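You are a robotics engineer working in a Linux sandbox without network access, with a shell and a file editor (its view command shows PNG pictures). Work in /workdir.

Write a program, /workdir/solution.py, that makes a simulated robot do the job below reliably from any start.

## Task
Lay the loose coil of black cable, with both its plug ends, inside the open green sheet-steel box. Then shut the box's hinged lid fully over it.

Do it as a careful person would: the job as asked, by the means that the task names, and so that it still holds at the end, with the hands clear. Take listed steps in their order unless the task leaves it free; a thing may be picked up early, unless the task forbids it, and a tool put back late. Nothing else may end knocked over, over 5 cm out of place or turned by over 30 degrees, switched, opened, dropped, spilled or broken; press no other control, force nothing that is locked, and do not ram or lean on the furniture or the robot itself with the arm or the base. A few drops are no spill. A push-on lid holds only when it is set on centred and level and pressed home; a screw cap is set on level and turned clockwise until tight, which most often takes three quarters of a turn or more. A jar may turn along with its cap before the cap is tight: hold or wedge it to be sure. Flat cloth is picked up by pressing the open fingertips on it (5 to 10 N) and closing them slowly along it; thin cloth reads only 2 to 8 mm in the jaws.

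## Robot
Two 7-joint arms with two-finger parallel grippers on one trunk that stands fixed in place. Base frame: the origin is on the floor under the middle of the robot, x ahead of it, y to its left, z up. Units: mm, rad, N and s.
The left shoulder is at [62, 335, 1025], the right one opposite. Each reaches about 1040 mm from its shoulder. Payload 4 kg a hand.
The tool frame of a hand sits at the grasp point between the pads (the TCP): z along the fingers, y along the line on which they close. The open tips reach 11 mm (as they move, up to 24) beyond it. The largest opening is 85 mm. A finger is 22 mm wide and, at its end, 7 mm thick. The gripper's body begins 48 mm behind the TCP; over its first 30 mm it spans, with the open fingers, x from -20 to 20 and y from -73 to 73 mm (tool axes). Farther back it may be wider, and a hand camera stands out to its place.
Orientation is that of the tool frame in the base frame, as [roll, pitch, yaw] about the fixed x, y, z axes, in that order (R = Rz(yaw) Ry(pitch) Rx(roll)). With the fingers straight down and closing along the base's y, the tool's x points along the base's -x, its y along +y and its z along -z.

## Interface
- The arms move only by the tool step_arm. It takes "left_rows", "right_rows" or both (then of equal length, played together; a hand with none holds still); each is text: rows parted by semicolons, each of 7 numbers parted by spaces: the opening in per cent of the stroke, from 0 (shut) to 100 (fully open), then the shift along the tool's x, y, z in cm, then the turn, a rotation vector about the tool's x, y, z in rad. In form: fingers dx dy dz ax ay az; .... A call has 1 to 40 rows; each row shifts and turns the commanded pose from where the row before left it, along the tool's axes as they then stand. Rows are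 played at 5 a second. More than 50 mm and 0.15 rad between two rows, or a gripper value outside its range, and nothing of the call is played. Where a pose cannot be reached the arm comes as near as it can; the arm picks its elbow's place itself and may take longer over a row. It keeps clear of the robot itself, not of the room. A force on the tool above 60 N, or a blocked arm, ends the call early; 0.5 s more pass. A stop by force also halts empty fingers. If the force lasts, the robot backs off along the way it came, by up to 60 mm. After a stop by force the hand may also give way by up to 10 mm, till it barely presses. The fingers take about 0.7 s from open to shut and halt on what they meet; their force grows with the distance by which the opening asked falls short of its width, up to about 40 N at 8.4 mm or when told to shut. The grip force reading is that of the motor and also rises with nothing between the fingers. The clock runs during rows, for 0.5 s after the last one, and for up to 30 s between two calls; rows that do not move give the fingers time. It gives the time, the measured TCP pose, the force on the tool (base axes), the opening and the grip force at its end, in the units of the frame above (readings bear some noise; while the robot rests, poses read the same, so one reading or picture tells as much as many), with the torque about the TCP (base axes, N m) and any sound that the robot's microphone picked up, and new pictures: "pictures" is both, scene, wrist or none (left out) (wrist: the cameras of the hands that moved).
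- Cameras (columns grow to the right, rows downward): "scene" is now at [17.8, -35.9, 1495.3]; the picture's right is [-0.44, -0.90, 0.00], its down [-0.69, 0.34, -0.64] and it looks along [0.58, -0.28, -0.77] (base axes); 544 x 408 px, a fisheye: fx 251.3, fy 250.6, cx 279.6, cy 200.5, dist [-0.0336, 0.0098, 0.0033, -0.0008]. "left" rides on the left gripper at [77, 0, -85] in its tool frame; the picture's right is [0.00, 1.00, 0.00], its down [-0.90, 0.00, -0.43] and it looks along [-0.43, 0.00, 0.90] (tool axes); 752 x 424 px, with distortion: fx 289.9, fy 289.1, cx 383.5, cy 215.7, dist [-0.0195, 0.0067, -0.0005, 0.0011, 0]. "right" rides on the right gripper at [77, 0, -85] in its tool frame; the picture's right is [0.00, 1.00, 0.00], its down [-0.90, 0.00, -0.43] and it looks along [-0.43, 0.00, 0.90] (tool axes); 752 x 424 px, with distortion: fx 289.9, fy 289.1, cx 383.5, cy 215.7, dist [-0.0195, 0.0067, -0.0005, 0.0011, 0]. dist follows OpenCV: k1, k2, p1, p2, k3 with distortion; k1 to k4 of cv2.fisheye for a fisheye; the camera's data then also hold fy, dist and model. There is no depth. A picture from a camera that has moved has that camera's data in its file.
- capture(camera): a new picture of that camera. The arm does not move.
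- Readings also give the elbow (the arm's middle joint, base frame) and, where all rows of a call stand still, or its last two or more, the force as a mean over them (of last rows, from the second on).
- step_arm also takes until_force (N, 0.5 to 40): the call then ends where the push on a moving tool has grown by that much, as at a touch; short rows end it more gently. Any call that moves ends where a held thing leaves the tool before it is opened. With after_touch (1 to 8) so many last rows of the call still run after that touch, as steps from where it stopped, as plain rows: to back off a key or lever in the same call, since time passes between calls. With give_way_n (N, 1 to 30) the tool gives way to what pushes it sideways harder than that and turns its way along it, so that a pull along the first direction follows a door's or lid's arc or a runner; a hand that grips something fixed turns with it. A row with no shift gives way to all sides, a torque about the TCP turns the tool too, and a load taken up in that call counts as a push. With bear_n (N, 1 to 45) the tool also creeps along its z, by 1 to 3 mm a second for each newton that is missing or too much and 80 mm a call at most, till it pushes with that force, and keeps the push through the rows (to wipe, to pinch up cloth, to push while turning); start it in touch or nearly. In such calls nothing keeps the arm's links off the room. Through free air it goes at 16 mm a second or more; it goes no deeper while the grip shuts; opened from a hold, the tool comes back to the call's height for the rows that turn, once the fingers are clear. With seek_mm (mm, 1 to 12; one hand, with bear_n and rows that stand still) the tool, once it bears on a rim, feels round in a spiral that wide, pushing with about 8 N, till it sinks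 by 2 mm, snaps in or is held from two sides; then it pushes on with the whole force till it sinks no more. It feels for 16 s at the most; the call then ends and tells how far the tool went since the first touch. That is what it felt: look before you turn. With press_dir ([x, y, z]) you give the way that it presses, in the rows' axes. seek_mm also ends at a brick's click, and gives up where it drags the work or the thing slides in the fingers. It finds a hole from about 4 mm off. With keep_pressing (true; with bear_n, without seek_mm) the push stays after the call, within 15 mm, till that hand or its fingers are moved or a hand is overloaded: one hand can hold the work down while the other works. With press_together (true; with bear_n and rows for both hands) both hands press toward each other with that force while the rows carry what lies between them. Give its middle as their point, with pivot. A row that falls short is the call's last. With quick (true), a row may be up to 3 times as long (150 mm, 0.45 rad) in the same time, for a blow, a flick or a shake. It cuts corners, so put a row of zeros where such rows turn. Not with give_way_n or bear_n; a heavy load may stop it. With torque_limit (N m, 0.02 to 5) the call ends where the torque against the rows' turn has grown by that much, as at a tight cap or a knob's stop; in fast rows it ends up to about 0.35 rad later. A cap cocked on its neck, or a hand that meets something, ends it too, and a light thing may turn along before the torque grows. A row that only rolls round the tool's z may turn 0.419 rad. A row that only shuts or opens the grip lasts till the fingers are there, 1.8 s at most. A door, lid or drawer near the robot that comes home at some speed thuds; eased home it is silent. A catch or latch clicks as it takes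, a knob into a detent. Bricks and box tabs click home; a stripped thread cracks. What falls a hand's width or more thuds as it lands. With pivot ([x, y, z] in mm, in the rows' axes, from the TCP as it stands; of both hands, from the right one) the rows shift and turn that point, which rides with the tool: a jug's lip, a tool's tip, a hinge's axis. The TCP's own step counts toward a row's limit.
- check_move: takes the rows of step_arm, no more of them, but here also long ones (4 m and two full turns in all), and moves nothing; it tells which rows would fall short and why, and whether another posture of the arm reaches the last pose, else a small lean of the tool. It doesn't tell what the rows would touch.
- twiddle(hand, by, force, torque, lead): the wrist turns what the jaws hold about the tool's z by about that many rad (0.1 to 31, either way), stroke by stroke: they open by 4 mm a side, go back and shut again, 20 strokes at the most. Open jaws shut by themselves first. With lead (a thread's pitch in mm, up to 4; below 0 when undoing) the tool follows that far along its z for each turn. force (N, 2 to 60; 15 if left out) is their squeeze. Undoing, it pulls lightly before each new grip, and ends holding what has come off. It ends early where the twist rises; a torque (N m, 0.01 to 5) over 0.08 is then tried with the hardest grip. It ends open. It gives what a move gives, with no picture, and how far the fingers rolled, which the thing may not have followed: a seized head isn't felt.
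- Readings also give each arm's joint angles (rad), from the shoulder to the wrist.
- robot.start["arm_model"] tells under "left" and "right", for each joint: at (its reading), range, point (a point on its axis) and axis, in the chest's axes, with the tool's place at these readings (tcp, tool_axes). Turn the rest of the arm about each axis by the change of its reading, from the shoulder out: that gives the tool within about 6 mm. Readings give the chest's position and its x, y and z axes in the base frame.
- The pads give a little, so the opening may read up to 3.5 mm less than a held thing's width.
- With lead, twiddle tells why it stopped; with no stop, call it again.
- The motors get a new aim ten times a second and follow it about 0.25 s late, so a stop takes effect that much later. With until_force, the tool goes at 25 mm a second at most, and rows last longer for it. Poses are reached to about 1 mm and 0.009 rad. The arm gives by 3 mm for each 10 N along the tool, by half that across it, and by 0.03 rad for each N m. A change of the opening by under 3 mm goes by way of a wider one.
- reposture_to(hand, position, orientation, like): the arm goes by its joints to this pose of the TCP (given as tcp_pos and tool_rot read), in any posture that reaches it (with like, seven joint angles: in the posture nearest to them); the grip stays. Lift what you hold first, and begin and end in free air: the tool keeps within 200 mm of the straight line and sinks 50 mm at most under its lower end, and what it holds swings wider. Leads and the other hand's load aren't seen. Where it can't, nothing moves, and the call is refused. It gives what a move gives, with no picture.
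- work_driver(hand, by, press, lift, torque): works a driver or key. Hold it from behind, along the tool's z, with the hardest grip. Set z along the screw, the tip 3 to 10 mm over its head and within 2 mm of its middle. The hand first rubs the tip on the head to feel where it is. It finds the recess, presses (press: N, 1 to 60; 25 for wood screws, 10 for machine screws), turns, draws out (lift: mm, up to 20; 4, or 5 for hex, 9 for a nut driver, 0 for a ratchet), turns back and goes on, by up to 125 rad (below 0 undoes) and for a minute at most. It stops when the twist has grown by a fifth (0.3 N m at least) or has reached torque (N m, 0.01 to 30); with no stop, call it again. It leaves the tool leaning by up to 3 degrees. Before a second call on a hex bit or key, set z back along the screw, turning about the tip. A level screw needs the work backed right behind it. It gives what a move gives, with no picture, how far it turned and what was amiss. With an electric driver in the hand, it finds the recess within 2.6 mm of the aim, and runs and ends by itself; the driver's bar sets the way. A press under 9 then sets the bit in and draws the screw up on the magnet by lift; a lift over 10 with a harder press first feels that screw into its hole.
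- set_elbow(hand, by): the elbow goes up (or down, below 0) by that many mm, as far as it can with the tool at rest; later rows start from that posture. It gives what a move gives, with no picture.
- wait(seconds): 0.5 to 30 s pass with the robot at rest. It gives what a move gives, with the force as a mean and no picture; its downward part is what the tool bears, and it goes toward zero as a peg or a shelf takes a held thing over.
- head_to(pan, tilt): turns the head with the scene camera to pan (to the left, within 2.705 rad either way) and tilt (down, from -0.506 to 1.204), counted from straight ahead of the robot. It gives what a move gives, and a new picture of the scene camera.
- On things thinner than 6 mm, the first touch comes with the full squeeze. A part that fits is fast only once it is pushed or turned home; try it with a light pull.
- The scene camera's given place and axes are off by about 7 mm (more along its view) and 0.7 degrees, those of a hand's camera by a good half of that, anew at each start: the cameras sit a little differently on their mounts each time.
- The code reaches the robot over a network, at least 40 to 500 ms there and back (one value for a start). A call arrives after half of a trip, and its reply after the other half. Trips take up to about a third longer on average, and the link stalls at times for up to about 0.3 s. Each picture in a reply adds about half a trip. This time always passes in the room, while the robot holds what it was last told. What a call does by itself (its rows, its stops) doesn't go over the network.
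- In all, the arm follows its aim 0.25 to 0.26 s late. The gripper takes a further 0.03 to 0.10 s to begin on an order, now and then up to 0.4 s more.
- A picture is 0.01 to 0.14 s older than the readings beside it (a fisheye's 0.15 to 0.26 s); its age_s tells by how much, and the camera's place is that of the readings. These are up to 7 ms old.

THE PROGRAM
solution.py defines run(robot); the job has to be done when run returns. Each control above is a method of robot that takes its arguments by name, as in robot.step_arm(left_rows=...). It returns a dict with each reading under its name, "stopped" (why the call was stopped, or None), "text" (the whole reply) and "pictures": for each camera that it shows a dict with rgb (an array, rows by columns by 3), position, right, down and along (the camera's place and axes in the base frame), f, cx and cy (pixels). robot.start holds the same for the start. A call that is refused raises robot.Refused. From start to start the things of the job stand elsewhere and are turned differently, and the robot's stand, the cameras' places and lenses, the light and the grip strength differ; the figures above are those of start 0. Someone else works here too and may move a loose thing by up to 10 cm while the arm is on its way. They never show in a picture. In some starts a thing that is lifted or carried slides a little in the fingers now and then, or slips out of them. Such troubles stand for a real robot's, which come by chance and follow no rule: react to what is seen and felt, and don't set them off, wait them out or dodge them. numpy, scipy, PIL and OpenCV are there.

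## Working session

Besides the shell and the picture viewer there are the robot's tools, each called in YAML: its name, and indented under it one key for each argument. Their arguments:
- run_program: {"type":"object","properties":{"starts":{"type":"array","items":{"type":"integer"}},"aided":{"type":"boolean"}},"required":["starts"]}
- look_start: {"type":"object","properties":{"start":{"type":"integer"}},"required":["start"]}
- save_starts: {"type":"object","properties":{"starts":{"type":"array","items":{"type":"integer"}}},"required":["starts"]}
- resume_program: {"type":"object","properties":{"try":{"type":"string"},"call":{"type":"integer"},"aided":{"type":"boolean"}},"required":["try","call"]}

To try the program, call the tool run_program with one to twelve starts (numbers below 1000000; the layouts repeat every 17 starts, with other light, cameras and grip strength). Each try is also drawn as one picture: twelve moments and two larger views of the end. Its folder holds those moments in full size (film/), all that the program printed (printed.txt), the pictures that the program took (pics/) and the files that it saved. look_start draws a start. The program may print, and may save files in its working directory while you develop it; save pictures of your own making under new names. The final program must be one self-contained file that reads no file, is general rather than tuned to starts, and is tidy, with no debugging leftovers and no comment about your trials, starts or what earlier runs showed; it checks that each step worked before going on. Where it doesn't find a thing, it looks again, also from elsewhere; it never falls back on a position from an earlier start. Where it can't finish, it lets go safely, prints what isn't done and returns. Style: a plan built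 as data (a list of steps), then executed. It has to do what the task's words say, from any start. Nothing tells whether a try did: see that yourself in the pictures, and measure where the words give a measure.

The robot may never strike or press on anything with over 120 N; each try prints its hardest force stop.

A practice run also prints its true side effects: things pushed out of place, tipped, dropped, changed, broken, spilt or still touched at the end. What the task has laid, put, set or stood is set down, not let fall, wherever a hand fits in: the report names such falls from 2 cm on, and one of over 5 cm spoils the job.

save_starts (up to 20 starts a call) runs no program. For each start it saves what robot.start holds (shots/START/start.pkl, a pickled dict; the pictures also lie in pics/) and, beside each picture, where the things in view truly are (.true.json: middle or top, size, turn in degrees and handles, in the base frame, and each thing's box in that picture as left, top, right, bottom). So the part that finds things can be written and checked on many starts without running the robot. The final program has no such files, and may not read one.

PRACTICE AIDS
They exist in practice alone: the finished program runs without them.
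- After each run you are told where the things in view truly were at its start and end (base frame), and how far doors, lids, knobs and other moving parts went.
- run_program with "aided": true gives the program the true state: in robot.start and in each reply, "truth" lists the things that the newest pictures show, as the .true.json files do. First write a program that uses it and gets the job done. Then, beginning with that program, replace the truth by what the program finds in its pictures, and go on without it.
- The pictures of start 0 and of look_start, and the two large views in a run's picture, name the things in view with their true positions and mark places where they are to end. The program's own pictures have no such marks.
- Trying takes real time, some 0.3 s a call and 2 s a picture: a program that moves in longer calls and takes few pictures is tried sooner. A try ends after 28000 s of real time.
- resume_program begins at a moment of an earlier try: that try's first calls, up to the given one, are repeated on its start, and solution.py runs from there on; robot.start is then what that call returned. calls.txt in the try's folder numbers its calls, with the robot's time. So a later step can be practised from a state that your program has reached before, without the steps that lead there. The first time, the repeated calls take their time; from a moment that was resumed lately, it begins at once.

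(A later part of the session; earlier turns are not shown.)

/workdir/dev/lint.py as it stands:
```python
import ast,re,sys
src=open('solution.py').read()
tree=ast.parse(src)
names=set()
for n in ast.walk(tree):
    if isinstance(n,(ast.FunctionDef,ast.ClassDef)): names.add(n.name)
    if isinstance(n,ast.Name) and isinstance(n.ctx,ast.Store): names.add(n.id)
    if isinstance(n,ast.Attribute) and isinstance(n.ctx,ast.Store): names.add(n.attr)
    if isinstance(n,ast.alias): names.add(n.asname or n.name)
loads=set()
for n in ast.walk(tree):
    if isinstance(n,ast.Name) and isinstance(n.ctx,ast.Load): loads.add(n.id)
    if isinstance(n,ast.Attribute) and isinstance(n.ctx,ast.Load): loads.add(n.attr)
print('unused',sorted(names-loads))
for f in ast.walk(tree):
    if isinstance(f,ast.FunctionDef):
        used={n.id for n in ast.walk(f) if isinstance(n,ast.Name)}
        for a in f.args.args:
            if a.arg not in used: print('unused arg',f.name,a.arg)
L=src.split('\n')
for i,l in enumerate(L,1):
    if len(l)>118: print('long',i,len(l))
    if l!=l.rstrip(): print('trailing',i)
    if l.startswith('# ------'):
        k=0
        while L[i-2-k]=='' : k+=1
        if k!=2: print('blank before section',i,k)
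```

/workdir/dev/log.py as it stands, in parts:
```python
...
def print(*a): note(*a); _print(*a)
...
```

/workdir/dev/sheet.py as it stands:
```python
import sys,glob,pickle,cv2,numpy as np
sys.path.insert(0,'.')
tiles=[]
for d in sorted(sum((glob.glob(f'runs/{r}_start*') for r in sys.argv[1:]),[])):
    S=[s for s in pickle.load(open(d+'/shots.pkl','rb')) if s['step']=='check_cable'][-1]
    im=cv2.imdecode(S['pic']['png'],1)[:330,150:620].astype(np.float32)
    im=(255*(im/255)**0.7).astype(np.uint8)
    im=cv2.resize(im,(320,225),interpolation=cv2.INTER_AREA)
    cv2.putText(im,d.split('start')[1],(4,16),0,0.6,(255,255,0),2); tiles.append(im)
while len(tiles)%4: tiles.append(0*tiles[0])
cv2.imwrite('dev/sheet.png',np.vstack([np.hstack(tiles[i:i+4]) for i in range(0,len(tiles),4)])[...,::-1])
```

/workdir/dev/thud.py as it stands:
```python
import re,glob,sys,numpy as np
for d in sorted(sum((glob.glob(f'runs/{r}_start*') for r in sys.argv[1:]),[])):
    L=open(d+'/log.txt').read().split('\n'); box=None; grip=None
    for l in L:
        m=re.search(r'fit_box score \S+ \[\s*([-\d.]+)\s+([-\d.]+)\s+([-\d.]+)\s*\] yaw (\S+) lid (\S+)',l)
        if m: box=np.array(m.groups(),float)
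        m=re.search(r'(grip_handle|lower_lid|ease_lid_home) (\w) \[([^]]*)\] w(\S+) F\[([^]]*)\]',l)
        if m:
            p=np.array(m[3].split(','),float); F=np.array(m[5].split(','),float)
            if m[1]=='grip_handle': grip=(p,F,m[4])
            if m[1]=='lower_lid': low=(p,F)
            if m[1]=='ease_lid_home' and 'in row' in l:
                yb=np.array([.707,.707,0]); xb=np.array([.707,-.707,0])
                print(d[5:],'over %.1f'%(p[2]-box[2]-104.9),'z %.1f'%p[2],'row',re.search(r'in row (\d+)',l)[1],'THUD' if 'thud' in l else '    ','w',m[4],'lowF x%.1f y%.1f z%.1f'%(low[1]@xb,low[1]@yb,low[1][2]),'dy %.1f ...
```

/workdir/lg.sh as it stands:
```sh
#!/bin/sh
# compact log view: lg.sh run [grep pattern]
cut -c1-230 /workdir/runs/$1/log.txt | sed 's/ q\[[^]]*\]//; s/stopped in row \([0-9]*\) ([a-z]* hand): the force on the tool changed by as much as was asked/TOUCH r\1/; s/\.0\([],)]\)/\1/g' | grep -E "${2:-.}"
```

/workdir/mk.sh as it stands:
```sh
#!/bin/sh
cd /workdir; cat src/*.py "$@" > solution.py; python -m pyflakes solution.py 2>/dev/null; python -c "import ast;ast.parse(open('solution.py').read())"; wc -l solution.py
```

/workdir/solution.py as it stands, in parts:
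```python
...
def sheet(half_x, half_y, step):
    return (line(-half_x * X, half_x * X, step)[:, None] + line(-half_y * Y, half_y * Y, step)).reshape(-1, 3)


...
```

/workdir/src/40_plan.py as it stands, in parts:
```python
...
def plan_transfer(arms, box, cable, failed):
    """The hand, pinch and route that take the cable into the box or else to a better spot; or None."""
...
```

```bash
cd /workdir && for r in 038_start116 039_start334; do echo == $r; ./lg.sh $r 'carry|lift|Could|locate_cable|plan_tr' | cut -c1-130 | head -20; done; python dev/sheet.py 039
```

```text
== 038_start116
      > locate_cable score 1.09 coil 0.70 plugs 0.57 at [524.4 118.7 786.2] yaw -138 tilt 0 1.3s
      > plan_transfer right around 180 lean 0.00 IN turn 4.7 goal tilt 0.00 1.8s
 20   60.9 lift_cable r [563.2, 138.7, 829.5] w13.6 F[-0.5, 0.2, 0.2]  
 21   69.6 carry_cable r [532.3, 55.1, 831.2] w13.1 F[0.1, -0.4, 0.2]  
 22   71.9 carry_cable r [538.5, 60.5, 831.6] w0.0 F[-0.4, -0.3, -0.6] stopped in row 9 (right hand): the held thing left the tool
Could not carry the cable: the right hand was stopped in row 9 (right hand): the held thing left the tool; the commanded pose is n
      > locate_cable score 1.34 coil 0.84 plugs 0.60 at [580.7  63.7 786.2] yaw 9 tilt 0 1.8s
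      > plan_transfer right around 180 lean 0.00 IN turn 0.9 goal tilt 0.00 2.7s
 33   93.9 lift_cable r [533.7, 54.1, 830.9] w14.3 F[-0.3, -0.8, -1]  
 34   98.1 carry_cable r [560.5, 43.9, 897.2] w0.0 F[0.4, 0.3, 0.3] stopped in row 17 (right hand): the held thing left the tool 
Could not carry the cable: the right hand was stopped in row 17 (right hand): the held thing left the tool; the commanded pose is 
      > locate_cable score 1.28 coil 0.80 plugs 0.60 at [582.   32.5 786.2] yaw -36 tilt 0 1.7s
      > plan_transfer right around 180 lean 0.00 IN turn 0.1 goal tilt 0.00 2.5s
 45  120.0 lift_cable r [541.3, 59.1, 830.4] w15.9 F[0.6, 0, 0]  
 46  122.0 carry_cable r [562, 42.8, 901.3] w14.2 F[-0.1, 0.9, -0.4]  
      > locate_cable score 1.21 coil 0.78 plugs 0.56 at [ 744.5 -132.6  789.2] yaw -46 tilt 0 1.7s
== 039_start334
      > locate_cable score 0.39 coil 0.32 plugs 0.20 at [ 684.1 -187.1  788.3] yaw -63 tilt 0 1.4s
      > locate_cable score 1.13 coil 0.73 plugs 0.55 at [620.2 111.8 785.3] yaw 16 tilt 0 1.3s
      > plan_transfer right around 180 lean 0.00 IN turn 1.0 goal tilt 0.00 2.2s
 18   49.8 lift_cable r [573.7, 98.1, 830.8] w13.7 F[-0.3, -0.6, -0.9]  
 19   53.2 carry_cable r [510.3, 28.5, 829.6] w0.1 F[0.4, 0.6, 1.6] stopped in row 14 (right hand): the held thing left the tool 
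Could not carry the cable: the right hand was stopped in row 14 (right hand): the held thing left the tool; the commanded pose is 
      > locate_cable score 0.96 coil 0.69 plugs 0.40 at [580.5  41.4 785.3] yaw -18 tilt 0 1.6s
      > plan_transfer right around 180 lean 0.00 IN turn 0.5 goal tilt 0.00 2.6s
 30   73.8 lift_cable r [532, 55.5, 830.1] w13.5 F[-0.3, 0.1, -0.1]  
 31   76.6 carry_cable r [526.3, 9.3, 903.1] w13.5 F[0.8, 0.7, 0.2]  
      > locate_cable score 1.11 coil 0.73 plugs 0.52 at [ 710.4 -165.9  788.3] yaw -39 tilt 0 1.9s
```

View /workdir/dev/sheet.png

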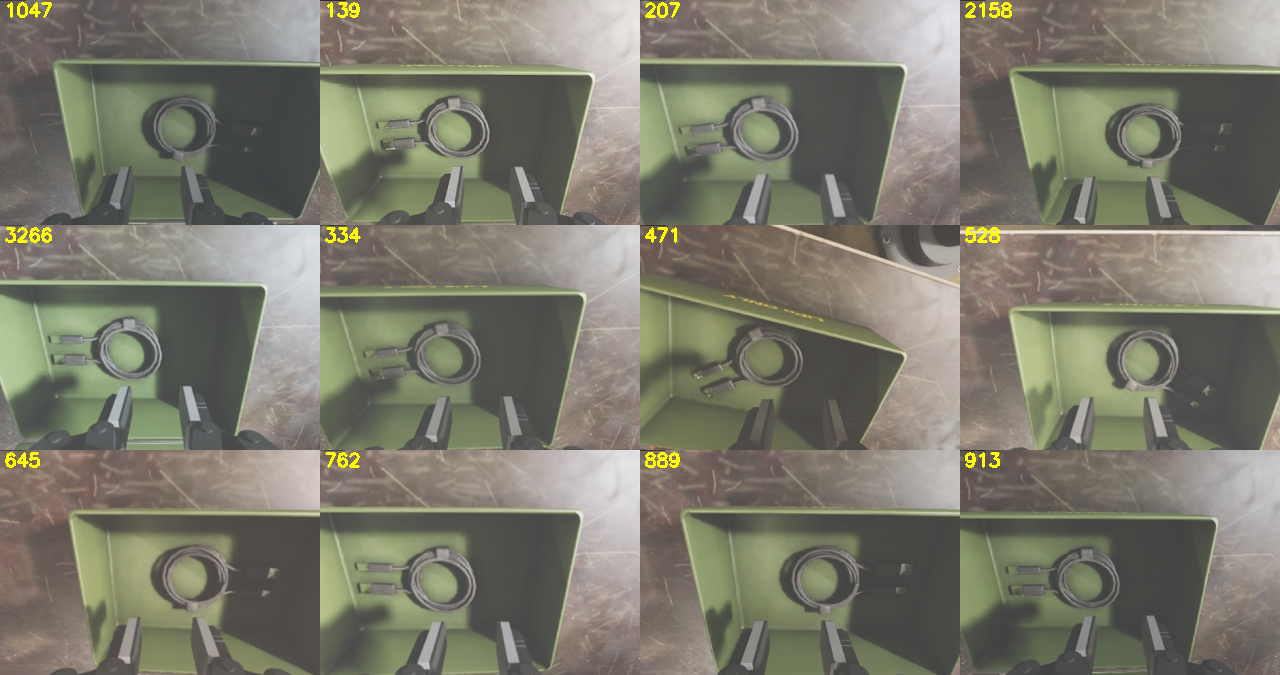

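run_program:
  starts: [50000,50001,50002,50003,50004,50005,50006,50007,50008,50009,50010,50011]

```text
start 50000: the program ran to its end; ended at 172 s after 45 calls; force stops 0; side effects: none; picture: runs/040_start50000/film.png
truly, at the start (base frame, mm): coiled cable middle [379.0, 93.0, 787.0], turned 143.0 degrees; steel battery box top [693.0, -85.0, 783.0], turned -45.0 degrees; battery box lid middle [759.0, -19.0, 927.0], turned to 105.0 degrees (shut 0.0, open 105.0)
truly, at the end (base frame, mm): battery box lid middle [694.0, -84.0, 859.0], turned to -0.0 degrees (shut 0.0, open 105.0)
truly, parts that move: battery box lid turns from 0 (shut) to 105 (open) degrees: 105 at the start, 0 to 105 on the way, -0 at the end; transmitter model wheel turns from 0 (shut) to 360 (open) degrees: -0 at the start, -0 to -0 on the way, -0 at the end; roll stick turns from 0 (shut) to 22 (open) degrees: -0 at the start, -0 to -0 on the way, -0 at the end; throttle stick turns from -24 (shut) to 24 (open) degrees: -24 at the start, -24 to -24 on the way, -24 at the end; yaw stick turns from 0 (shut) to 22 (open) degrees: -0 at the start, -0 to -0 on the way, -0 at the end; arm switch turns from -16 (shut) to 16 (open) degrees: -16 at the start, -16 to -16 on the way, -16 at the end
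The cable lies in the box and the lid is shut.

start 50001: the program ran to its end; ended at 159 s after 51 calls; force stops 0; side effects: none; picture: runs/040_start50001/film.png
truly, at the start (base frame, mm): coiled cable middle [400.0, 50.0, 787.0], turned -15.0 degrees; steel battery box top [622.0, -85.0, 783.0], turned -45.0 degrees; battery box lid middle [688.0, -19.0, 927.0], turned to 105.0 degrees (shut 0.0, open 105.0); steel battery box middle [622.0, -85.0, 817.0], turned -45.0 degrees
truly, at the end (base frame, mm): battery box lid middle [621.0, -85.0, 859.0], turned to -0.0 degrees (shut 0.0, open 105.0)
truly, parts that move: battery box lid turns from 0 (shut) to 105 (open) degrees: 105 at the start, 0 to 105 on the way, -0 at the end; transmitter model wheel turns from 0 (shut) to 360 (open) degrees: -0 at the start, -0 to -0 on the way, -0 at the end; roll stick turns from 0 (shut) to 22 (open) degrees: -0 at the start, -0 to -0 on the way, -0 at the end; yaw stick turns from 0 (shut) to 22 (open) degrees: -0 at the start, -0 to -0 on the way, -0 at the end
Could not pinch the coil: the cable no longer lies where it was seen.
43 ease_lid_home ['heard: thud']
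The cable lies in the box and the lid is shut.

start 50002: the program ran to its end; ended at 148 s after 46 calls; force stops 0; side effects: none; picture: runs/040_start50002/film.png
truly, at the start (base frame, mm): coiled cable middle [536.0, 142.0, 787.0], turned 153.0 degrees; steel battery box top [658.0, -120.0, 783.0], turned -45.0 degrees; battery box lid middle [724.0, -54.0, 927.0], turned to 105.0 degrees (shut 0.0, open 105.0); steel battery box middle [658.0, -120.0, 817.0], turned -45.0 degrees
truly, at the end (base frame, mm): battery box lid middle [657.0, -119.0, 859.0], turned to -0.0 degrees (shut 0.0, open 105.0)
truly, parts that move: battery box lid turns from 0 (shut) to 105 (open) degrees: 105 at the start, -0 to 105 on the way, -0 at the end; transmitter model wheel turns from 0 (shut) to 360 (open) degrees: -0 at the start, -0 to -0 on the way, -0 at the end; pitch stick turns from 0 (shut) to 24 (open) degrees: -0.1 at the start, -0.1 to -0.1 on the way, -0.1 at the end; roll stick turns from 0 (shut) to 22 (open) degrees: -0 at the start, -0 to -0 on the way, -0 at the end; yaw stick turns from 0 (shut) to 22 (open) degrees: -0 at the start, -0 to -0 on the way, -0 at the end; arm switch turns from -16 (shut) to 16 (open) degrees: -16 at the start, -16 to -16 on the way, -16 at the end
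The cable lies in the box and the lid is shut.

start 50003: the program ran to its end; ended at 180 s after 58 calls; force stops 0; side effects: none; picture: runs/040_start50003/film.png
truly, at the start (base frame, mm): coiled cable middle [395.0, 48.0, 787.0], turned 59.0 degrees; steel battery box top [693.0, -156.0, 783.0], turned -45.0 degrees; battery box lid middle [759.0, -89.0, 927.0], turned to 105.0 degrees (shut 0.0, open 105.0)
truly, at the end (base frame, mm): battery box lid middle [689.0, -156.0, 859.0], turned to -0.0 degrees (shut 0.0, open 105.0)
truly, parts that move: battery box lid turns from 0 (shut) to 105 (open) degrees: 105 at the start, -0 to 105 on the way, -0 at the end; transmitter model wheel turns from 0 (shut) to 360 (open) degrees: -0 at the start, -0 to -0 on the way, -0 at the end; roll stick turns from 0 (shut) to 22 (open) degrees: -0 at the start, -0 to -0 on the way, -0 at the end; throttle stick turns from -24 (shut) to 24 (open) degrees: -24 at the start, -24 to -24 on the way, -24 at the end; yaw stick turns from 0 (shut) to 22 (open) degrees: -0 at the start, -0 to -0 on the way, -0 at the end; arm switch turns from -16 (shut) to 16 (open) degrees: -16 at the start, -16 to -16 on the way, -16 at the end
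Could not carry the cable: the right hand was stopped in row 20 (right hand): the held thing left the tool; the commanded pose is now the measured one.
The cable lies in the box and the lid is shut.

start 50004: the program ran to its end; ended at 156 s after 46 calls; force stops 0; side effects: none; picture: runs/040_start50004/film.png
truly, at the start (base frame, mm): coiled cable middle [418.0, 277.0, 787.0], turned 138.0 degrees; steel battery box top [622.0, -85.0, 783.0], turned -45.0 degrees; battery box lid middle [688.0, -19.0, 927.0], turned to 105.0 degrees (shut 0.0, open 105.0); steel battery box middle [622.0, -85.0, 817.0], turned -45.0 degrees
truly, at the end (base frame, mm): battery box lid middle [623.0, -84.0, 859.0], turned to -0.0 degrees (shut 0.0, open 105.0)
truly, parts that move: battery box lid turns from 0 (shut) to 105 (open) degrees: 105 at the start, -0 to 105 on the way, -0 at the end; transmitter model wheel turns from 0 (shut) to 360 (open) degrees: -0 at the start, -0 to -0 on the way, -0 at the end; pitch stick turns from 0 (shut) to 24 (open) degrees: -0.1 at the start, -0.1 to -0.1 on the way, -0.1 at the end; roll stick turns from 0 (shut) to 22 (open) degrees: -0 at the start, -0 to -0 on the way, -0 at the end; arm switch turns from -16 (shut) to 16 (open) degrees: -16 at the start, -16 to -16 on the way, -16 at the end
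The cable lies in the box and the lid is shut.

start 50005: the program ran to its end; ended at 184 s after 56 calls; force stops 0; side effects: none; picture: runs/040_start50005/film.png
truly, at the start (base frame, mm): coiled cable middle [434.0, -5.0, 787.0], turned 137.0 degrees; steel battery box top [622.0, -156.0, 783.0], turned -45.0 degrees; battery box lid middle [688.0, -89.0, 927.0], turned to 105.0 degrees (shut 0.0, open 105.0); steel battery box middle [622.0, -156.0, 817.0], turned -45.0 degrees
truly, at the end (base frame, mm): battery box lid middle [619.0, -156.0, 859.0], turned to -0.0 degrees (shut 0.0, open 105.0)
truly, parts that move: battery box lid turns from 0 (shut) to 105 (open) degrees: 105 at the start, -0 to 105 on the way, -0 at the end; transmitter model wheel turns from 0 (shut) to 360 (open) degrees: -0 at the start, -0 to -0 on the way, -0 at the end; pitch stick turns from 0 (shut) to 24 (open) degrees: -0.1 at the start, -0.1 to -0.1 on the way, -0.1 at the end; roll stick turns from 0 (shut) to 22 (open) degrees: -0 at the start, -0 to -0 on the way, -0 at the end; throttle stick turns from -24 (shut) to 24 (open) degrees: -24 at the start, -24 to -24 on the way, -24 at the end; yaw stick turns from 0 (shut) to 22 (open) degrees: -0 at the start, -0 to -0 on the way, -0 at the end
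Could not carry the cable: the right hand was stopped in row 9 (right hand): the held thing left the tool; the commanded pose is now the measured one.
The cable lies in the box and the lid is shut.

start 50006: the program ran to its end; ended at 196 s after 60 calls; force stops 0; side effects: none; picture: runs/040_start50006/film.png
truly, at the start (base frame, mm): coiled cable middle [540.0, 183.0, 787.0], turned 145.0 degrees; steel battery box top [693.0, -85.0, 783.0], turned -45.0 degrees; battery box lid middle [759.0, -19.0, 927.0], turned to 105.0 degrees (shut 0.0, open 105.0)
truly, at the end (base frame, mm): battery box lid middle [691.0, -83.0, 859.0], turned to -0.0 degrees (shut 0.0, open 105.0)
truly, parts that move: battery box lid turns from 0 (shut) to 105 (open) degrees: 105 at the start, -0 to 105 on the way, -0 at the end; transmitter model wheel turns from 0 (shut) to 360 (open) degrees: -0 at the start, -0 to -0 on the way, -0 at the end; roll stick turns from 0 (shut) to 22 (open) degrees: -0 at the start, -0 to -0 on the way, -0 at the end; beeper switch turns from -16 (shut) to 16 (open) degrees: -16 at the start, -16 to -16 on the way, -16 at the end; pitch stick turns from 0 (shut) to 24 (open) degrees: -0.1 at the start, -0.1 to -0.1 on the way, -0.1 at the end; transmitter back key slides from 0 (shut) to 1 (open) mm: -0 at the start, -0 to -0 on the way, -0 at the end; transmitter cal key slides from 0 (shut) to 1 (open) mm: -0 at the start, -0 to -0 on the way, -0 at the end; arm switch turns from -16 (shut) to 16 (open) degrees: -16 at the start, -16 to -16 on the way, -16 at the end
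Could not pinch the coil: the cable no longer lies where it was seen.
52 ease_lid_home ['heard: thud']
The cable lies in the box and the lid is shut.

start 50007: the program ran to its end; ended at 164 s after 46 calls; force stops 0; side effects: none; picture: runs/040_start50007/film.png
truly, at the start (base frame, mm): coiled cable middle [578.0, 75.0, 787.0], turned 128.0 degrees; steel battery box top [693.0, -156.0, 783.0], turned -45.0 degrees; battery box lid middle [759.0, -89.0, 927.0], turned to 105.0 degrees (shut 0.0, open 105.0)
truly, at the end (base frame, mm): battery box lid middle [691.0, -155.0, 859.0], turned to -0.0 degrees (shut 0.0, open 105.0)
truly, parts that move: battery box lid turns from 0 (shut) to 105 (open) degrees: 105 at the start, -0 to 105 on the way, -0 at the end; transmitter model wheel turns from 0 (shut) to 360 (open) degrees: -0 at the start, -0 to -0 on the way, -0 at the end; pitch stick turns from 0 (shut) to 24 (open) degrees: -0.1 at the start, -0.1 to -0.1 on the way, -0.1 at the end; roll stick turns from 0 (shut) to 22 (open) degrees: -0 at the start, -0 to -0 on the way, -0 at the end; yaw stick turns from 0 (shut) to 22 (open) degrees: -0 at the start, -0 to -0 on the way, -0 at the end
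38 ease_lid_home ['heard: thud']
The cable lies in the box and the lid is shut.

start 50008: the program ran to its end; ended at 150 s after 44 calls; force stops 0; side effects: none; picture: runs/040_start50008/film.png
truly, at the start (base frame, mm): coiled cable middle [620.0, 109.0, 787.0], turned 18.0 degrees; steel battery box top [693.0, -156.0, 783.0], turned -45.0 degrees; battery box lid middle [759.0, -89.0, 927.0], turned to 105.0 degrees (shut 0.0, open 105.0)
truly, at the end (base frame, mm): battery box lid middle [691.0, -157.0, 859.0], turned to -0.0 degrees (shut 0.0, open 105.0)
truly, parts that move: battery box lid turns from 0 (shut) to 105 (open) degrees: 105 at the start, -0 to 105 on the way, -0 at the end; beeper switch turns from -16 (shut) to 16 (open) degrees: -16 at the start, -16 to -16 on the way, -16 at the end; transmitter model wheel turns from 0 (shut) to 360 (open) degrees: -0 at the start, -0 to -0 on the way, -0 at the end; roll stick turns from 0 (shut) to 22 (open) degrees: -0 at the start, -0 to -0 on the way, -0 at the end; yaw stick turns from 0 (shut) to 22 (open) degrees: -0 at the start, -0 to -0 on the way, -0 at the end
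The cable lies in the box and the lid is shut.

start 50009: the program ran to its end; ended at 157 s after 44 calls; force stops 0; side effects: none; picture: runs/040_start50009/film.png
truly, at the start (base frame, mm): coiled cable middle [580.0, 90.0, 787.0], turned 16.0 degrees; steel battery box top [693.0, -85.0, 783.0], turned -45.0 degrees; battery box lid middle [759.0, -19.0, 927.0], turned to 105.0 degrees (shut 0.0, open 105.0)
truly, at the end (base frame, mm): battery box lid middle [694.0, -84.0, 859.0], turned to -0.0 degrees (shut 0.0, open 105.0)
truly, parts that move: battery box lid turns from 0 (shut) to 105 (open) degrees: 105 at the start, -0 to 105 on the way, -0 at the end; transmitter model wheel turns from 0 (shut) to 360 (open) degrees: -0 at the start, -0 to -0 on the way, -0 at the end; roll stick turns from 0 (shut) to 22 (open) degrees: -0 at the start, -0 to -0 on the way, -0 at the end; yaw stick turns from 0 (shut) to 22 (open) degrees: -0 at the start, -0 to -0 on the way, -0 at the end; arm switch turns from -16 (shut) to 16 (open) degrees: -16 at the start, -16 to -16 on the way, -16 at the end
The cable lies in the box and the lid is shut.

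start 50010: the program ran to its end; ended at 154 s after 45 calls; force stops 0; side effects: none; picture: runs/040_start50010/film.png
truly, at the start (base frame, mm): coiled cable middle [435.0, 46.0, 787.0], turned -45.0 degrees; steel battery box top [693.0, -85.0, 783.0], turned -45.0 degrees; battery box lid middle [759.0, -19.0, 927.0], turned to 105.0 degrees (shut 0.0, open 105.0); steel battery box middle [693.0, -85.0, 817.0], turned -45.0 degrees
truly, at the end (base frame, mm): battery box lid middle [690.0, -85.0, 859.0], turned to -0.0 degrees (shut 0.0, open 105.0)
truly, parts that move: battery box lid turns from 0 (shut) to 105 (open) degrees: 105 at the start, -0 to 105 on the way, -0 at the end; beeper switch turns from -16 (shut) to 16 (open) degrees: -16 at the start, -16 to -16 on the way, -16 at the end; transmitter model wheel turns from 0 (shut) to 360 (open) degrees: -0 at the start, -0 to -0 on the way, -0 at the end; roll stick turns from 0 (shut) to 22 (open) degrees: -0 at the start, -0 to -0 on the way, -0 at the end
The cable lies in the box and the lid is shut.

start 50011: the program ran to its end; ended at 206 s after 64 calls; force stops 0; side effects: none; picture: runs/040_start50011/film.png
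truly, at the start (base frame, mm): coiled cable middle [519.0, 119.0, 787.0], turned -151.0 degrees; steel battery box top [728.0, -120.0, 783.0], turned -45.0 degrees; battery box lid middle [794.0, -54.0, 927.0], turned to 105.0 degrees (shut 0.0, open 105.0)
truly, at the end (base frame, mm): battery box lid middle [727.0, -124.0, 859.0], turned to -0.0 degrees (shut 0.0, open 105.0)
truly, parts that move: battery box lid turns from 0 (shut) to 105 (open) degrees: 105 at the start, -0 to 105 on the way, -0 at the end
Could not carry the cable: the right hand was stopped in row 30 (right hand): the held thing left the tool; the commanded pose is now the measured one.
The cable lies in the box and the lid is shut.
```

```bash
cd /workdir && cat > dev/margins.py <<'EOF'
import re,glob,sys,collections,numpy as np
D=collections.defaultdict(list)
for d in sorted(sum((glob.glob(f'runs/{r}_start*') for r in sys.argv[1:]),[])):
    L=open(d+'/log.txt').read().split('\n'); step=None; n=d.split('start')[1]
    for i,l in enumerate(L):
        m=re.match(r'\s*\d+\s+(\w+) PIC',l)
        if m: step=m[1]
        bad=i+1<len(L) and L[i+1].startswith('Could')
        m=re.search(r'> (\w+) score (\S+) coil (\S+) plugs (\S+)',l)
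        if m:
            s,c,p=map(float,m.groups()[1:]); key=step+' '+m[1]
            if m[1]=='locate_cable': key+=' ok' if p>0.32 and c*p>0.18 else ' no'; D[key+' c*p'].append((c*p,n))
            else:
                key+=' BAD' if bad else ''
                D[key+' score'].append((s,n)); D[key+' plugs'].append((p,n))
        m=re.search(r'> fit_box score (\S+)',l)
        if m: D[step+' fit_box'].append((float(m[1]),n))
        m=re.search(r'> fit_lid .* lid (\S+)',l)
        if m: D['lid angle'].append((float(m[1]),n))
        if '> fit_lid None' in l: D['lid none'].append((1,n))
        m=re.search(r'(lift_cable|carry_cable|grip_handle|lower_lid) \w \[[^]]*\] w(\S+)',l)
        if m and 1<float(m[2])<30: D[m[1]+' width'].append((float(m[2]),n))
        m=re.search(r'set_cable_down \w \[[^]]*, ([\d.]+)\] .*as much as',l)
        if m: D['set down z'].append((float(m[1]),n))
        m=re.search(r'> plan_transfer.* (\S+)s$',l)
        if m: D['plan s'].append((float(m[1]),n))
for k,v in sorted(D.items()):
    v.sort(); f=lambda w:' '.join('%.2f(%s)'%x for x in w)
    print('%-44s n=%3d  %s .. med %.2f .. %s'%(k,len(v),f(v[:2]),v[len(v)//2][0],f(v[-2:])))
EOF
python dev/margins.py 035 038 039 040; python dev/thud.py 038 039 040 | awk '{print $3}' | sort -n | tr '\n' ' '; python dev/sheet.py 040
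```

```text
aim_into_box fit_cable plugs                 n= 48  0.55(116) 0.56(528) .. med 0.61 .. 0.66(115) 0.66(889)
aim_into_box fit_cable score                 n= 48  0.82(50009) 0.83(117) .. med 0.97 .. 1.19(889) 1.20(103)
carry_cable width                            n= 55  12.30(111) 12.40(50007) .. med 14.00 .. 14.40(118) 14.50(50001)
check_cable locate_cable ok c*p              n= 48  0.30(50004) 0.32(50006) .. med 0.38 .. 0.47(3266) 0.47(50008)
find_box fit_box                             n= 48  0.64(106) 0.64(123) .. med 0.67 .. 0.69(50008) 0.69(50009)
find_cable locate_cable no c*p               n= 34  0.04(120) 0.04(103) .. med 0.07 .. 0.19(112) 0.22(122)
find_cable locate_cable ok c*p               n= 68  0.23(50007) 0.27(1047) .. med 0.42 .. 0.51(103) 0.52(104)
grip_handle width                            n= 49  7.60(50001) 7.70(104) .. med 8.00 .. 8.40(111) 8.40(120)
lid angle                                    n= 49  -0.60(139) -0.40(105) .. med 0.30 .. 2.80(110) 101.60(110)
lift_cable width                             n= 55  12.30(111) 12.90(50007) .. med 14.00 .. 14.70(103) 15.90(116)
lower_lid width                              n= 49  7.60(50001) 7.70(104) .. med 8.00 .. 8.40(111) 8.40(120)
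pinch_cable follow_cable BAD plugs           n= 12  0.04(104) 0.05(109) .. med 0.16 .. 0.21(117) 0.22(106)
pinch_cable follow_cable BAD score           n= 12  0.07(109) 0.07(50006) .. med 0.18 .. 0.23(103) 0.25(104)
pinch_cable follow_cable plugs               n= 56  0.45(528) 0.48(50007) .. med 0.60 .. 0.71(50005) 0.72(100)
pinch_cable follow_cable score               n= 56  0.85(108) 0.91(50009) .. med 1.04 .. 1.20(107) 1.22(889)
plan s                                       n= 68  1.20(50004) 1.50(106) .. med 2.60 .. 6.90(111) 7.50(1047)
reach_for_cable follow_cable plugs           n= 68  0.52(50007) 0.55(103) .. med 0.60 .. 0.63(50008) 0.64(108)
reach_for_cable follow_cable score           n= 68  1.12(50006) 1.15(111) .. med 1.25 .. 1.34(2158) 1.34(50003)
reach_for_handle fit_box                     n= 98  0.50(108) 0.50(50009) .. med 0.55 .. 0.60(123) 0.60(3266)
set down z                                   n= 48  809.30(50003) 809.30(50004) .. med 810.50 .. 815.70(114) 815.90(50007)
-2.1 -1.7 -1.2 -0.6 -0.3 -0.2 -0.2 -0.0 0.2 0.3 0.4 0.9 1.1 1.2 1.3 1.4 1.5 1.6 1.7 1.8 2.0 2.0 2.1 2.2 2.4 2.4 2.7 3.1 3.1 3.2 3.2 3.4 3.9 4.6 5.6 5.9 
```

View /workdir/dev/sheet.png

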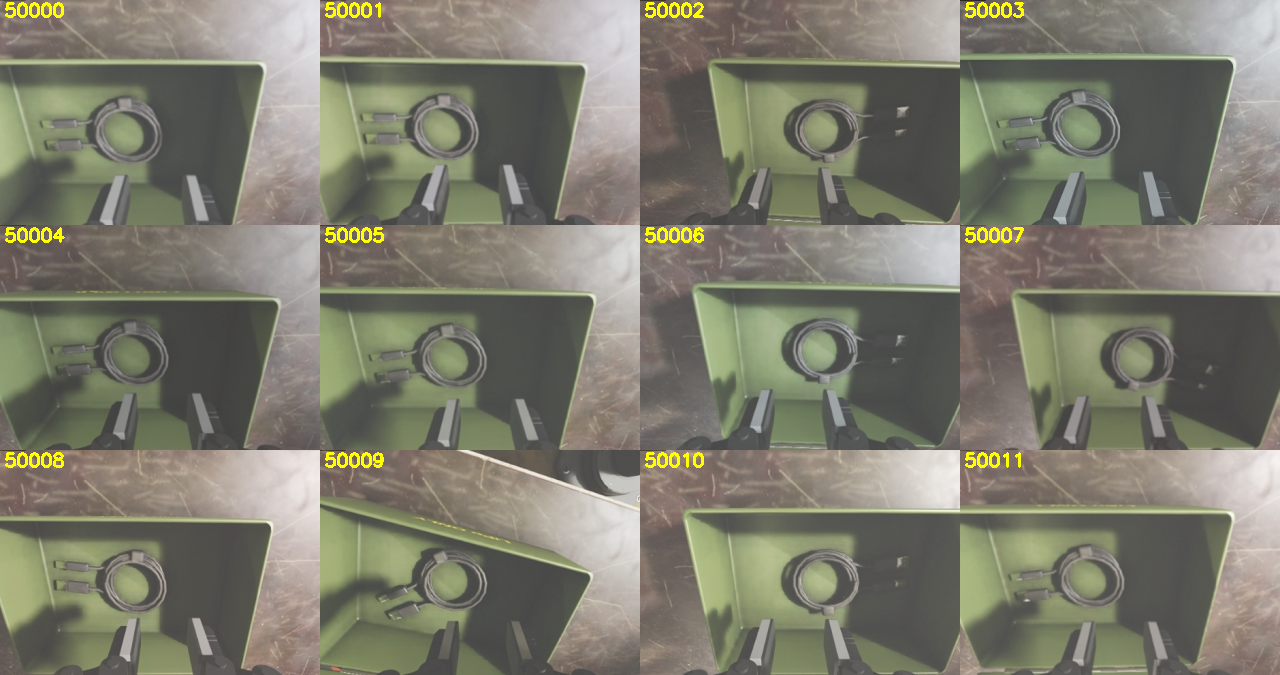

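```bash
cd /workdir && ./mk.sh && python dev/lint.py; grep -nE "open\(|pickle|truth|aided|import " solution.py; echo; grep -nE "#" solution.py | grep -v -- "-----" | cut -c1-150; md5sum solution.py
```

```text
1307 solution.py
unused ['_', 'run']
unused arg routes_within_box arm
unused arg routes_within_box hold
unused arg routes_to_bench arm
8:from collections import Counter, namedtuple
9:from contextlib import suppress
10:from itertools import compress, islice, product
12:import cv2
13:import numpy as np
14:from scipy.ndimage import maximum_filter
15:from scipy.spatial.transform import Rotation

19:# The box and its lid.
24:HANDLE = np.array([40.0, -117.0, 29.0])  # an end of the handle's bar, in the lid frame
26:# The cable.
29:# The hands.
231:# A wire is the model of a thing's edges: an array of points along them, paired with
232:# points 1 mm farther along. A pose is found by making its wire lie on a picture's edges.
314:        # Colour is grainy, so only its strong edges count. Each edge is then measured
315:        # against those around it, which brings out the faint ones in the shade.
498:SIGHT_RANGE = 500.0  # farther off, a coil is too small in the picture to tell it from other things
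587:    STRETCH = 728.0  # from the shoulder to the wrist, with the elbow still a little bent
701:            # Word of a slip may come late, and then stops the open hand as it sets out.
755:    FREE_AIR = 340.0  # over the bench
761:        self.arm = self.arms[0]  # the one at work
807:            except Setback:  # too wide a swing for one go
833:CARRY_HEIGHT = 25.0  # of the cable over the bench
834:OVER_RIM = HEIGHT + 22.0  # of the cable over the bench, where it crosses the rim
836:SHUT = 2 * BUNDLE_RADIUS  # the opening of fingers that hold the bundle
837:TIP_SWING = tip_reach(SHUT) - tip_reach(PINCH_OPENING) + 1  # room under the fingertips for shutting them
839:# hold is the tool's pose in the cable's frame; a route's way and goal are poses of the cable.
842:# The hand comes along the handle from one end, slanting toward the lid.
1019:# Where to look for the cable: how far from the box's middle toward its near end, and toward its hinge.
1021:NEARLY_SHUT = 0.14  # the lid's angle from which it is eased home by feel
1029:        self.cable = None  # its pose, as last known
1030:        self.cable_views = []  # the views that show how a propped-up cable rests
1031:        self.laid = False  # whether it has been set down since it was last picked up
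1035:        self.trail = []  # the hand's poses since it began to take hold of something
1037:    # ---- means
1064:        least = 0.25 if self.box.holds(self.cable) else 0.42  # it shows only dimly in the box
1103:    # ---- steps
1139:        self.failed_pinches.append(self.cable @ transfer.hold)  # till it has worked
1233:        for _ in range(2):  # a jolt of the box can feel like a touch
1265:# After a setback the job goes on from the step named by back_to. A step is left out where its unless holds.
1286:TRIES = 8  # for each step
cac3f6cc57b808c18fdf2a33cb69a313  solution.py
```

run_program:
  starts: [700000,700001,700002,700003,700004,700005,700006,700007,700008,700009,700010,700011]

```text
start 700000: the program ran to its end; ended at 176 s after 52 calls; force stops 0; side effects: none; picture: runs/041_start700000/film.png
truly, at the start (base frame, mm): coiled cable middle [434.0, -5.0, 787.0], turned 137.0 degrees; steel battery box top [622.0, -156.0, 783.0], turned -45.0 degrees; battery box lid middle [688.0, -89.0, 927.0], turned to 105.0 degrees (shut 0.0, open 105.0); red screwdriver middle [663.0, 258.0, 792.0], turned -140.0 degrees
truly, at the end (base frame, mm): battery box lid middle [617.0, -158.0, 859.0], turned to -0.0 degrees (shut 0.0, open 105.0)
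truly, parts that move: battery box lid turns from 0 (shut) to 105 (open) degrees: 105 at the start, -0 to 105 on the way, -0 at the end; beeper switch turns from -16 (shut) to 16 (open) degrees: -16 at the start, -16 to -16 on the way, -16 at the end; transmitter model wheel turns from 0 (shut) to 360 (open) degrees: -0 at the start, -0 to -0 on the way, -0 at the end; pitch stick turns from 0 (shut) to 24 (open) degrees: -0.1 at the start, -0.1 to -0.1 on the way, -0.1 at the end; roll stick turns from 0 (shut) to 22 (open) degrees: -0 at the start, -0 to -0 on the way, -0 at the end; transmitter back key slides from 0 (shut) to 1 (open) mm: -0 at the start, -0 to -0 on the way, -0 at the end; transmitter cal key slides from 0 (shut) to 1 (open) mm: -0 at the start, -0 to -0 on the way, -0 at the end
Could not pinch the coil: the cable no longer lies where it was seen.
The cable lies in the box and the lid is shut.

start 700001: the program ran to its end; ended at 181 s after 47 calls; force stops 0; side effects: none; picture: runs/041_start700001/film.png
truly, at the start (base frame, mm): coiled cable middle [540.0, 183.0, 787.0], turned 145.0 degrees; steel battery box top [693.0, -85.0, 783.0], turned -45.0 degrees; battery box lid middle [759.0, -19.0, 927.0], turned to 105.0 degrees (shut 0.0, open 105.0)
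truly, at the end (base frame, mm): battery box lid middle [690.0, -86.0, 859.0], turned to -0.0 degrees (shut 0.0, open 105.0)
truly, parts that move: battery box lid turns from 0 (shut) to 105 (open) degrees: 105 at the start, -0 to 105 on the way, -0 at the end; transmitter model wheel turns from 0 (shut) to 360 (open) degrees: -0 at the start, -0 to -0 on the way, -0 at the end; roll stick turns from 0 (shut) to 22 (open) degrees: -0 at the start, -0 to -0 on the way, -0 at the end
The cable lies in the box and the lid is shut.

start 700002: the program ran to its end; ended at 151 s after 45 calls; force stops 0; side effects: none; picture: runs/041_start700002/film.png
truly, at the start (base frame, mm): coiled cable middle [578.0, 75.0, 787.0], turned 128.0 degrees; steel battery box top [693.0, -156.0, 783.0], turned -45.0 degrees; battery box lid middle [759.0, -89.0, 927.0], turned to 105.0 degrees (shut 0.0, open 105.0); steel battery box middle [693.0, -156.0, 817.0], turned -45.0 degrees
truly, at the end (base frame, mm): battery box lid middle [693.0, -154.0, 859.0], turned to -0.0 degrees (shut 0.0, open 105.0)
truly, parts that move: battery box lid turns from 0 (shut) to 105 (open) degrees: 105 at the start, -0 to 105 on the way, -0 at the end; transmitter model wheel turns from 0 (shut) to 360 (open) degrees: -0 at the start, -0 to -0 on the way, -0 at the end; roll stick turns from 0 (shut) to 22 (open) degrees: -0 at the start, -0 to -0 on the way, -0 at the end
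The cable lies in the box and the lid is shut.

start 700003: the program ran to its end; ended at 158 s after 46 calls; force stops 0; side effects: none; picture: runs/041_start700003/film.png
truly, at the start (base frame, mm): coiled cable middle [620.0, 109.0, 787.0], turned 18.0 degrees; steel battery box top [693.0, -156.0, 783.0], turned -45.0 degrees; battery box lid middle [759.0, -89.0, 927.0], turned to 105.0 degrees (shut 0.0, open 105.0)
truly, at the end (base frame, mm): battery box lid middle [691.0, -157.0, 859.0], turned to -0.0 degrees (shut 0.0, open 105.0)
truly, parts that move: battery box lid turns from 0 (shut) to 105 (open) degrees: 105 at the start, -0 to 105 on the way, -0 at the end; beeper switch turns from -16 (shut) to 16 (open) degrees: -16 at the start, -16 to -16 on the way, -16 at the end; transmitter model wheel turns from 0 (shut) to 360 (open) degrees: -0 at the start, -0 to -0 on the way, -0 at the end; roll stick turns from 0 (shut) to 22 (open) degrees: -0 at the start, -0 to -0 on the way, -0 at the end; yaw stick turns from 0 (shut) to 22 (open) degrees: -0 at the start, -0 to -0 on the way, -0 at the end
The cable lies in the box and the lid is shut.

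start 700004: the program ran to its end; ended at 173 s after 50 calls; force stops 0; side effects: none; picture: runs/041_start700004/film.png
truly, at the start (base frame, mm): coiled cable middle [580.0, 90.0, 787.0], turned 16.0 degrees; steel battery box top [693.0, -85.0, 783.0], turned -45.0 degrees; battery box lid middle [759.0, -19.0, 927.0], turned to 105.0 degrees (shut 0.0, open 105.0); steel battery box middle [693.0, -85.0, 817.0], turned -45.0 degrees
truly, at the end (base frame, mm): battery box lid middle [691.0, -87.0, 859.0], turned to -0.0 degrees (shut 0.0, open 105.0)
truly, parts that move: battery box lid turns from 0 (shut) to 105 (open) degrees: 105 at the start, -0 to 105 on the way, -0 at the end; transmitter model wheel turns from 0 (shut) to 360 (open) degrees: -0 at the start, -0 to -0 on the way, -0 at the end; roll stick turns from 0 (shut) to 22 (open) degrees: -0 at the start, -0 to -0 on the way, -0 at the end
Could not pinch the coil: the cable no longer lies where it was seen.
The cable lies in the box and the lid is shut.

start 700005: the program ran to its end; ended at 171 s after 56 calls; force stops 0; side effects: none; picture: runs/041_start700005/film.png
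truly, at the start (base frame, mm): coiled cable middle [435.0, 46.0, 787.0], turned -45.0 degrees; steel battery box top [693.0, -85.0, 783.0], turned -45.0 degrees; battery box lid middle [759.0, -19.0, 927.0], turned to 105.0 degrees (shut 0.0, open 105.0)
truly, at the end (base frame, mm): battery box lid middle [688.0, -83.0, 859.0], turned to -0.0 degrees (shut 0.0, open 105.0)
truly, parts that move: battery box lid turns from 0 (shut) to 105 (open) degrees: 105 at the start, -0 to 105 on the way, -0 at the end; transmitter model wheel turns from 0 (shut) to 360 (open) degrees: -0 at the start, -0 to -0 on the way, -0 at the end; pitch stick turns from 0 (shut) to 24 (open) degrees: -0.1 at the start, -0.1 to -0.1 on the way, -0.1 at the end; roll stick turns from 0 (shut) to 22 (open) degrees: -0 at the start, -0 to -0 on the way, -0 at the end; throttle stick turns from -24 (shut) to 24 (open) degrees: -24 at the start, -24 to -24 on the way, -24 at the end; yaw stick turns from 0 (shut) to 22 (open) degrees: -0 at the start, -0 to -0 on the way, -0 at the end
Could not lift the cable: the cable is not in the fingers.
The cable lies in the box and the lid is shut.

start 700006: the program ran to its end; ended at 201 s after 53 calls; force stops 0; side effects: none; picture: runs/041_start700006/film.png
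truly, at the start (base frame, mm): coiled cable middle [519.0, 119.0, 787.0], turned -151.0 degrees; steel battery box top [728.0, -120.0, 783.0], turned -45.0 degrees; battery box lid middle [794.0, -54.0, 927.0], turned to 105.0 degrees (shut 0.0, open 105.0)
truly, at the end (base frame, mm): battery box lid middle [724.0, -121.0, 859.0], turned to -0.0 degrees (shut 0.0, open 105.0)
truly, parts that move: battery box lid turns from 0 (shut) to 105 (open) degrees: 105 at the start, -0 to 105 on the way, -0 at the end; transmitter model wheel turns from 0 (shut) to 360 (open) degrees: -0 at the start, -0 to -0 on the way, -0 at the end; roll stick turns from 0 (shut) to 22 (open) degrees: -0 at the start, -0 to -0 on the way, -0 at the end; yaw stick turns from 0 (shut) to 22 (open) degrees: -0 at the start, -0 to -0 on the way, -0 at the end
Could not pinch the coil: the cable no longer lies where it was seen.
The cable lies in the box and the lid is shut.

start 700007: the program ran to its end; ended at 166 s after 53 calls; force stops 0; side effects: none; picture: runs/041_start700007/film.png
truly, at the start (base frame, mm): coiled cable middle [369.0, 168.0, 787.0], turned 7.0 degrees; steel battery box top [693.0, -85.0, 783.0], turned -45.0 degrees; battery box lid middle [759.0, -19.0, 927.0], turned to 105.0 degrees (shut 0.0, open 105.0)
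truly, at the end (base frame, mm): battery box lid middle [691.0, -86.0, 859.0], turned to -0.0 degrees (shut 0.0, open 105.0)
truly, parts that move: battery box lid turns from 0 (shut) to 105 (open) degrees: 105 at the start, -0 to 105 on the way, -0 at the end
Could not pinch the coil: the cable no longer lies where it was seen.
The cable lies in the box and the lid is shut.

start 700008: the program ran to its end; ended at 148 s after 44 calls; force stops 0; side effects: none; picture: runs/041_start700008/film.png
truly, at the start (base frame, mm): coiled cable middle [448.0, -3.0, 787.0], turned -54.0 degrees; steel battery box top [658.0, -120.0, 783.0], turned -45.0 degrees; battery box lid middle [724.0, -54.0, 927.0], turned to 105.0 degrees (shut 0.0, open 105.0)
truly, at the end (base frame, mm): battery box lid middle [659.0, -120.0, 859.0], turned to -0.0 degrees (shut 0.0, open 105.0)
truly, parts that move: battery box lid turns from 0 (shut) to 105 (open) degrees: 105 at the start, 0 to 105 on the way, -0 at the end; transmitter model wheel turns from 0 (shut) to 360 (open) degrees: -0 at the start, -0 to -0 on the way, -0 at the end; roll stick turns from 0 (shut) to 22 (open) degrees: -0 at the start, -0 to -0 on the way, -0 at the end; yaw stick turns from 0 (shut) to 22 (open) degrees: -0 at the start, -0 to -0 on the way, -0 at the end; arm switch turns from -16 (shut) to 16 (open) degrees: -16 at the start, -16 to -16 on the way, -16 at the end
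The cable lies in the box and the lid is shut.

start 700009: the program ran to its end; ended at 158 s after 46 calls; force stops 0; side effects: none; picture: runs/041_start700009/film.png
truly, at the start (base frame, mm): coiled cable middle [500.0, 92.0, 787.0], turned -135.0 degrees; steel battery box top [693.0, -156.0, 783.0], turned -45.0 degrees; battery box lid middle [759.0, -89.0, 927.0], turned to 105.0 degrees (shut 0.0, open 105.0); steel battery box middle [693.0, -156.0, 817.0], turned -45.0 degrees
truly, at the end (base frame, mm): battery box lid middle [688.0, -154.0, 859.0], turned to -0.0 degrees (shut 0.0, open 105.0)
truly, parts that move: battery box lid turns from 0 (shut) to 105 (open) degrees: 105 at the start, -0 to 105 on the way, -0 at the end; beeper switch turns from -16 (shut) to 16 (open) degrees: -16 at the start, -16 to -16 on the way, -16 at the end; transmitter model wheel turns from 0 (shut) to 360 (open) degrees: -0 at the start, -0 to -0 on the way, -0 at the end; pitch stick turns from 0 (shut) to 24 (open) degrees: -0.1 at the start, -0.1 to -0.1 on the way, -0.1 at the end; roll stick turns from 0 (shut) to 22 (open) degrees: -0 at the start, -0 to -0 on the way, -0 at the end
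The cable lies in the box and the lid is shut.

start 700010: the program ran to its end; ended at 154 s after 46 calls; force stops 0; side effects: none; picture: runs/041_start700010/film.png
truly, at the start (base frame, mm): coiled cable middle [514.0, 169.0, 787.0], turned -92.0 degrees; steel battery box top [658.0, -120.0, 783.0], turned -45.0 degrees; battery box lid middle [724.0, -54.0, 927.0], turned to 105.0 degrees (shut 0.0, open 105.0); steel battery box middle [658.0, -120.0, 817.0], turned -45.0 degrees
truly, at the end (base frame, mm): battery box lid middle [657.0, -120.0, 859.0], turned to -0.0 degrees (shut 0.0, open 105.0)
truly, parts that move: battery box lid turns from 0 (shut) to 105 (open) degrees: 105 at the start, -0 to 105 on the way, -0 at the end; transmitter model wheel turns from 0 (shut) to 360 (open) degrees: -0 at the start, -0 to -0 on the way, -0 at the end; roll stick turns from 0 (shut) to 22 (open) degrees: -0 at the start, -0 to -0 on the way, -0 at the end; throttle stick turns from -24 (shut) to 24 (open) degrees: -24 at the start, -24 to -24 on the way, -24 at the end; yaw stick turns from 0 (shut) to 22 (open) degrees: -0 at the start, -0 to -0 on the way, -0 at the end
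The cable lies in the box and the lid is shut.

start 700011: the program ran to its end; ended at 165 s after 52 calls; force stops 0; side effects: none; picture: runs/041_start700011/film.png
truly, at the start (base frame, mm): coiled cable middle [456.0, 166.0, 787.0], turned 30.0 degrees; steel battery box top [658.0, -120.0, 783.0], turned -45.0 degrees; battery box lid middle [724.0, -54.0, 927.0], turned to 105.0 degrees (shut 0.0, open 105.0)
truly, at the end (base frame, mm): battery box lid middle [656.0, -119.0, 859.0], turned to -0.0 degrees (shut 0.0, open 105.0)
truly, parts that move: battery box lid turns from 0 (shut) to 105 (open) degrees: 105 at the start, 0 to 105 on the way, -0 at the end; beeper switch turns from -16 (shut) to 16 (open) degrees: -16 at the start, -16 to -16 on the way, -16 at the end; transmitter model wheel turns from 0 (shut) to 360 (open) degrees: -0 at the start, -0 to -0 on the way, -0 at the end; pitch stick turns from 0 (shut) to 24 (open) degrees: -0.1 at the start, -0.1 to -0.1 on the way, -0.1 at the end; roll stick turns from 0 (shut) to 22 (open) degrees: -0 at the start, -0 to -0 on the way, -0 at the end; transmitter back key slides from 0 (shut) to 1 (open) mm: -0 at the start, -0 to -0 on the way, -0 at the end; arm switch turns from -16 (shut) to 16 (open) degrees: -16 at the start, -16 to -16 on the way, -16 at the end
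Could not pinch the coil: the cable no longer lies where it was seen.
The cable lies in the box and the lid is shut.
```

```bash
cd /workdir && ls runs/041_start700005 runs/041_start700005/pics | head -50 | tr '\n' ' '; echo; sed -n 14,24p runs/041_start700005/calls.txt | cut -c1-160; grep -c -i thud runs/041_start*/calls.txt | tr '\n' ' '
cat > dev/sheet2.py <<'EOF'
import sys,glob,cv2,numpy as np
tiles=[]
for d in sorted(glob.glob(f'runs/{sys.argv[1]}_start*')):
    P=sorted(glob.glob(d+'/pics/*.png')+glob.glob(d+'/pics/*.jpg'))
    for p in (P[-4],P[-1]):
        im=cv2.imread(p)[:330,150:620].astype(np.float32)
        im=cv2.resize((255*(im/255)**0.7).astype(np.uint8),(240,169),interpolation=cv2.INTER_AREA)
        cv2.putText(im,d.split('start')[1],(4,14),0,0.5,(0,255,255),1); tiles.append(im)
cv2.imwrite('dev/sheet.png',np.vstack([np.hstack(tiles[i:i+6]) for i in range(0,len(tiles),6)]))
EOF
python dev/sheet2.py 041; md5sum solution.py
```

```text
runs/041_start700005: calls.txt film film.png pics printed.txt solution.py  runs/041_start700005/pics: 000_left.json 000_left.png 000_right.json 000_right.png 000_scene.json 000_scene.png 001_scene.json 001_scene.png 002_right.json 002_right.png 003_left.json 003_left.png 009_right.json 009_right.png 010_right.json 010_right.png 013_right.json 013_right.png 015_right.json 015_right.png 024_right.json 024_right.png 027_right.json 027_right.png 029_right.json 029_right.png 037_right.json 037_right.png 045_right.json 045_right.png 053_left.json 053_left.png 055_left.json 055_left.png 070_left.json 070_left.png 
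14 42.2 s step_arm
15 44.0 s step_arm
16 44.9 s step_arm
17 46.7 s step_arm
18 47.9 s step_arm
19 48.0 s capture
20 55.2 s step_arm
21 55.3 s capture
22 57.8 s step_arm
23 57.9 s capture
24 61.9 s step_arm
runs/041_start700000/calls.txt:0 runs/041_start700001/calls.txt:0 runs/041_start700002/calls.txt:0 runs/041_start700003/calls.txt:0 runs/041_start700004/calls.txt:0 runs/041_start700005/calls.txt:0 runs/041_start700006/calls.txt:0 runs/041_start700007/calls.txt:0 runs/041_start700008/calls.txt:0 runs/041_start700009/calls.txt:0 runs/041_start700010/calls.txt:0 runs/041_start700011/calls.txt:0 cac3f6cc57b808c18fdf2a33cb69a313  solution.py
```

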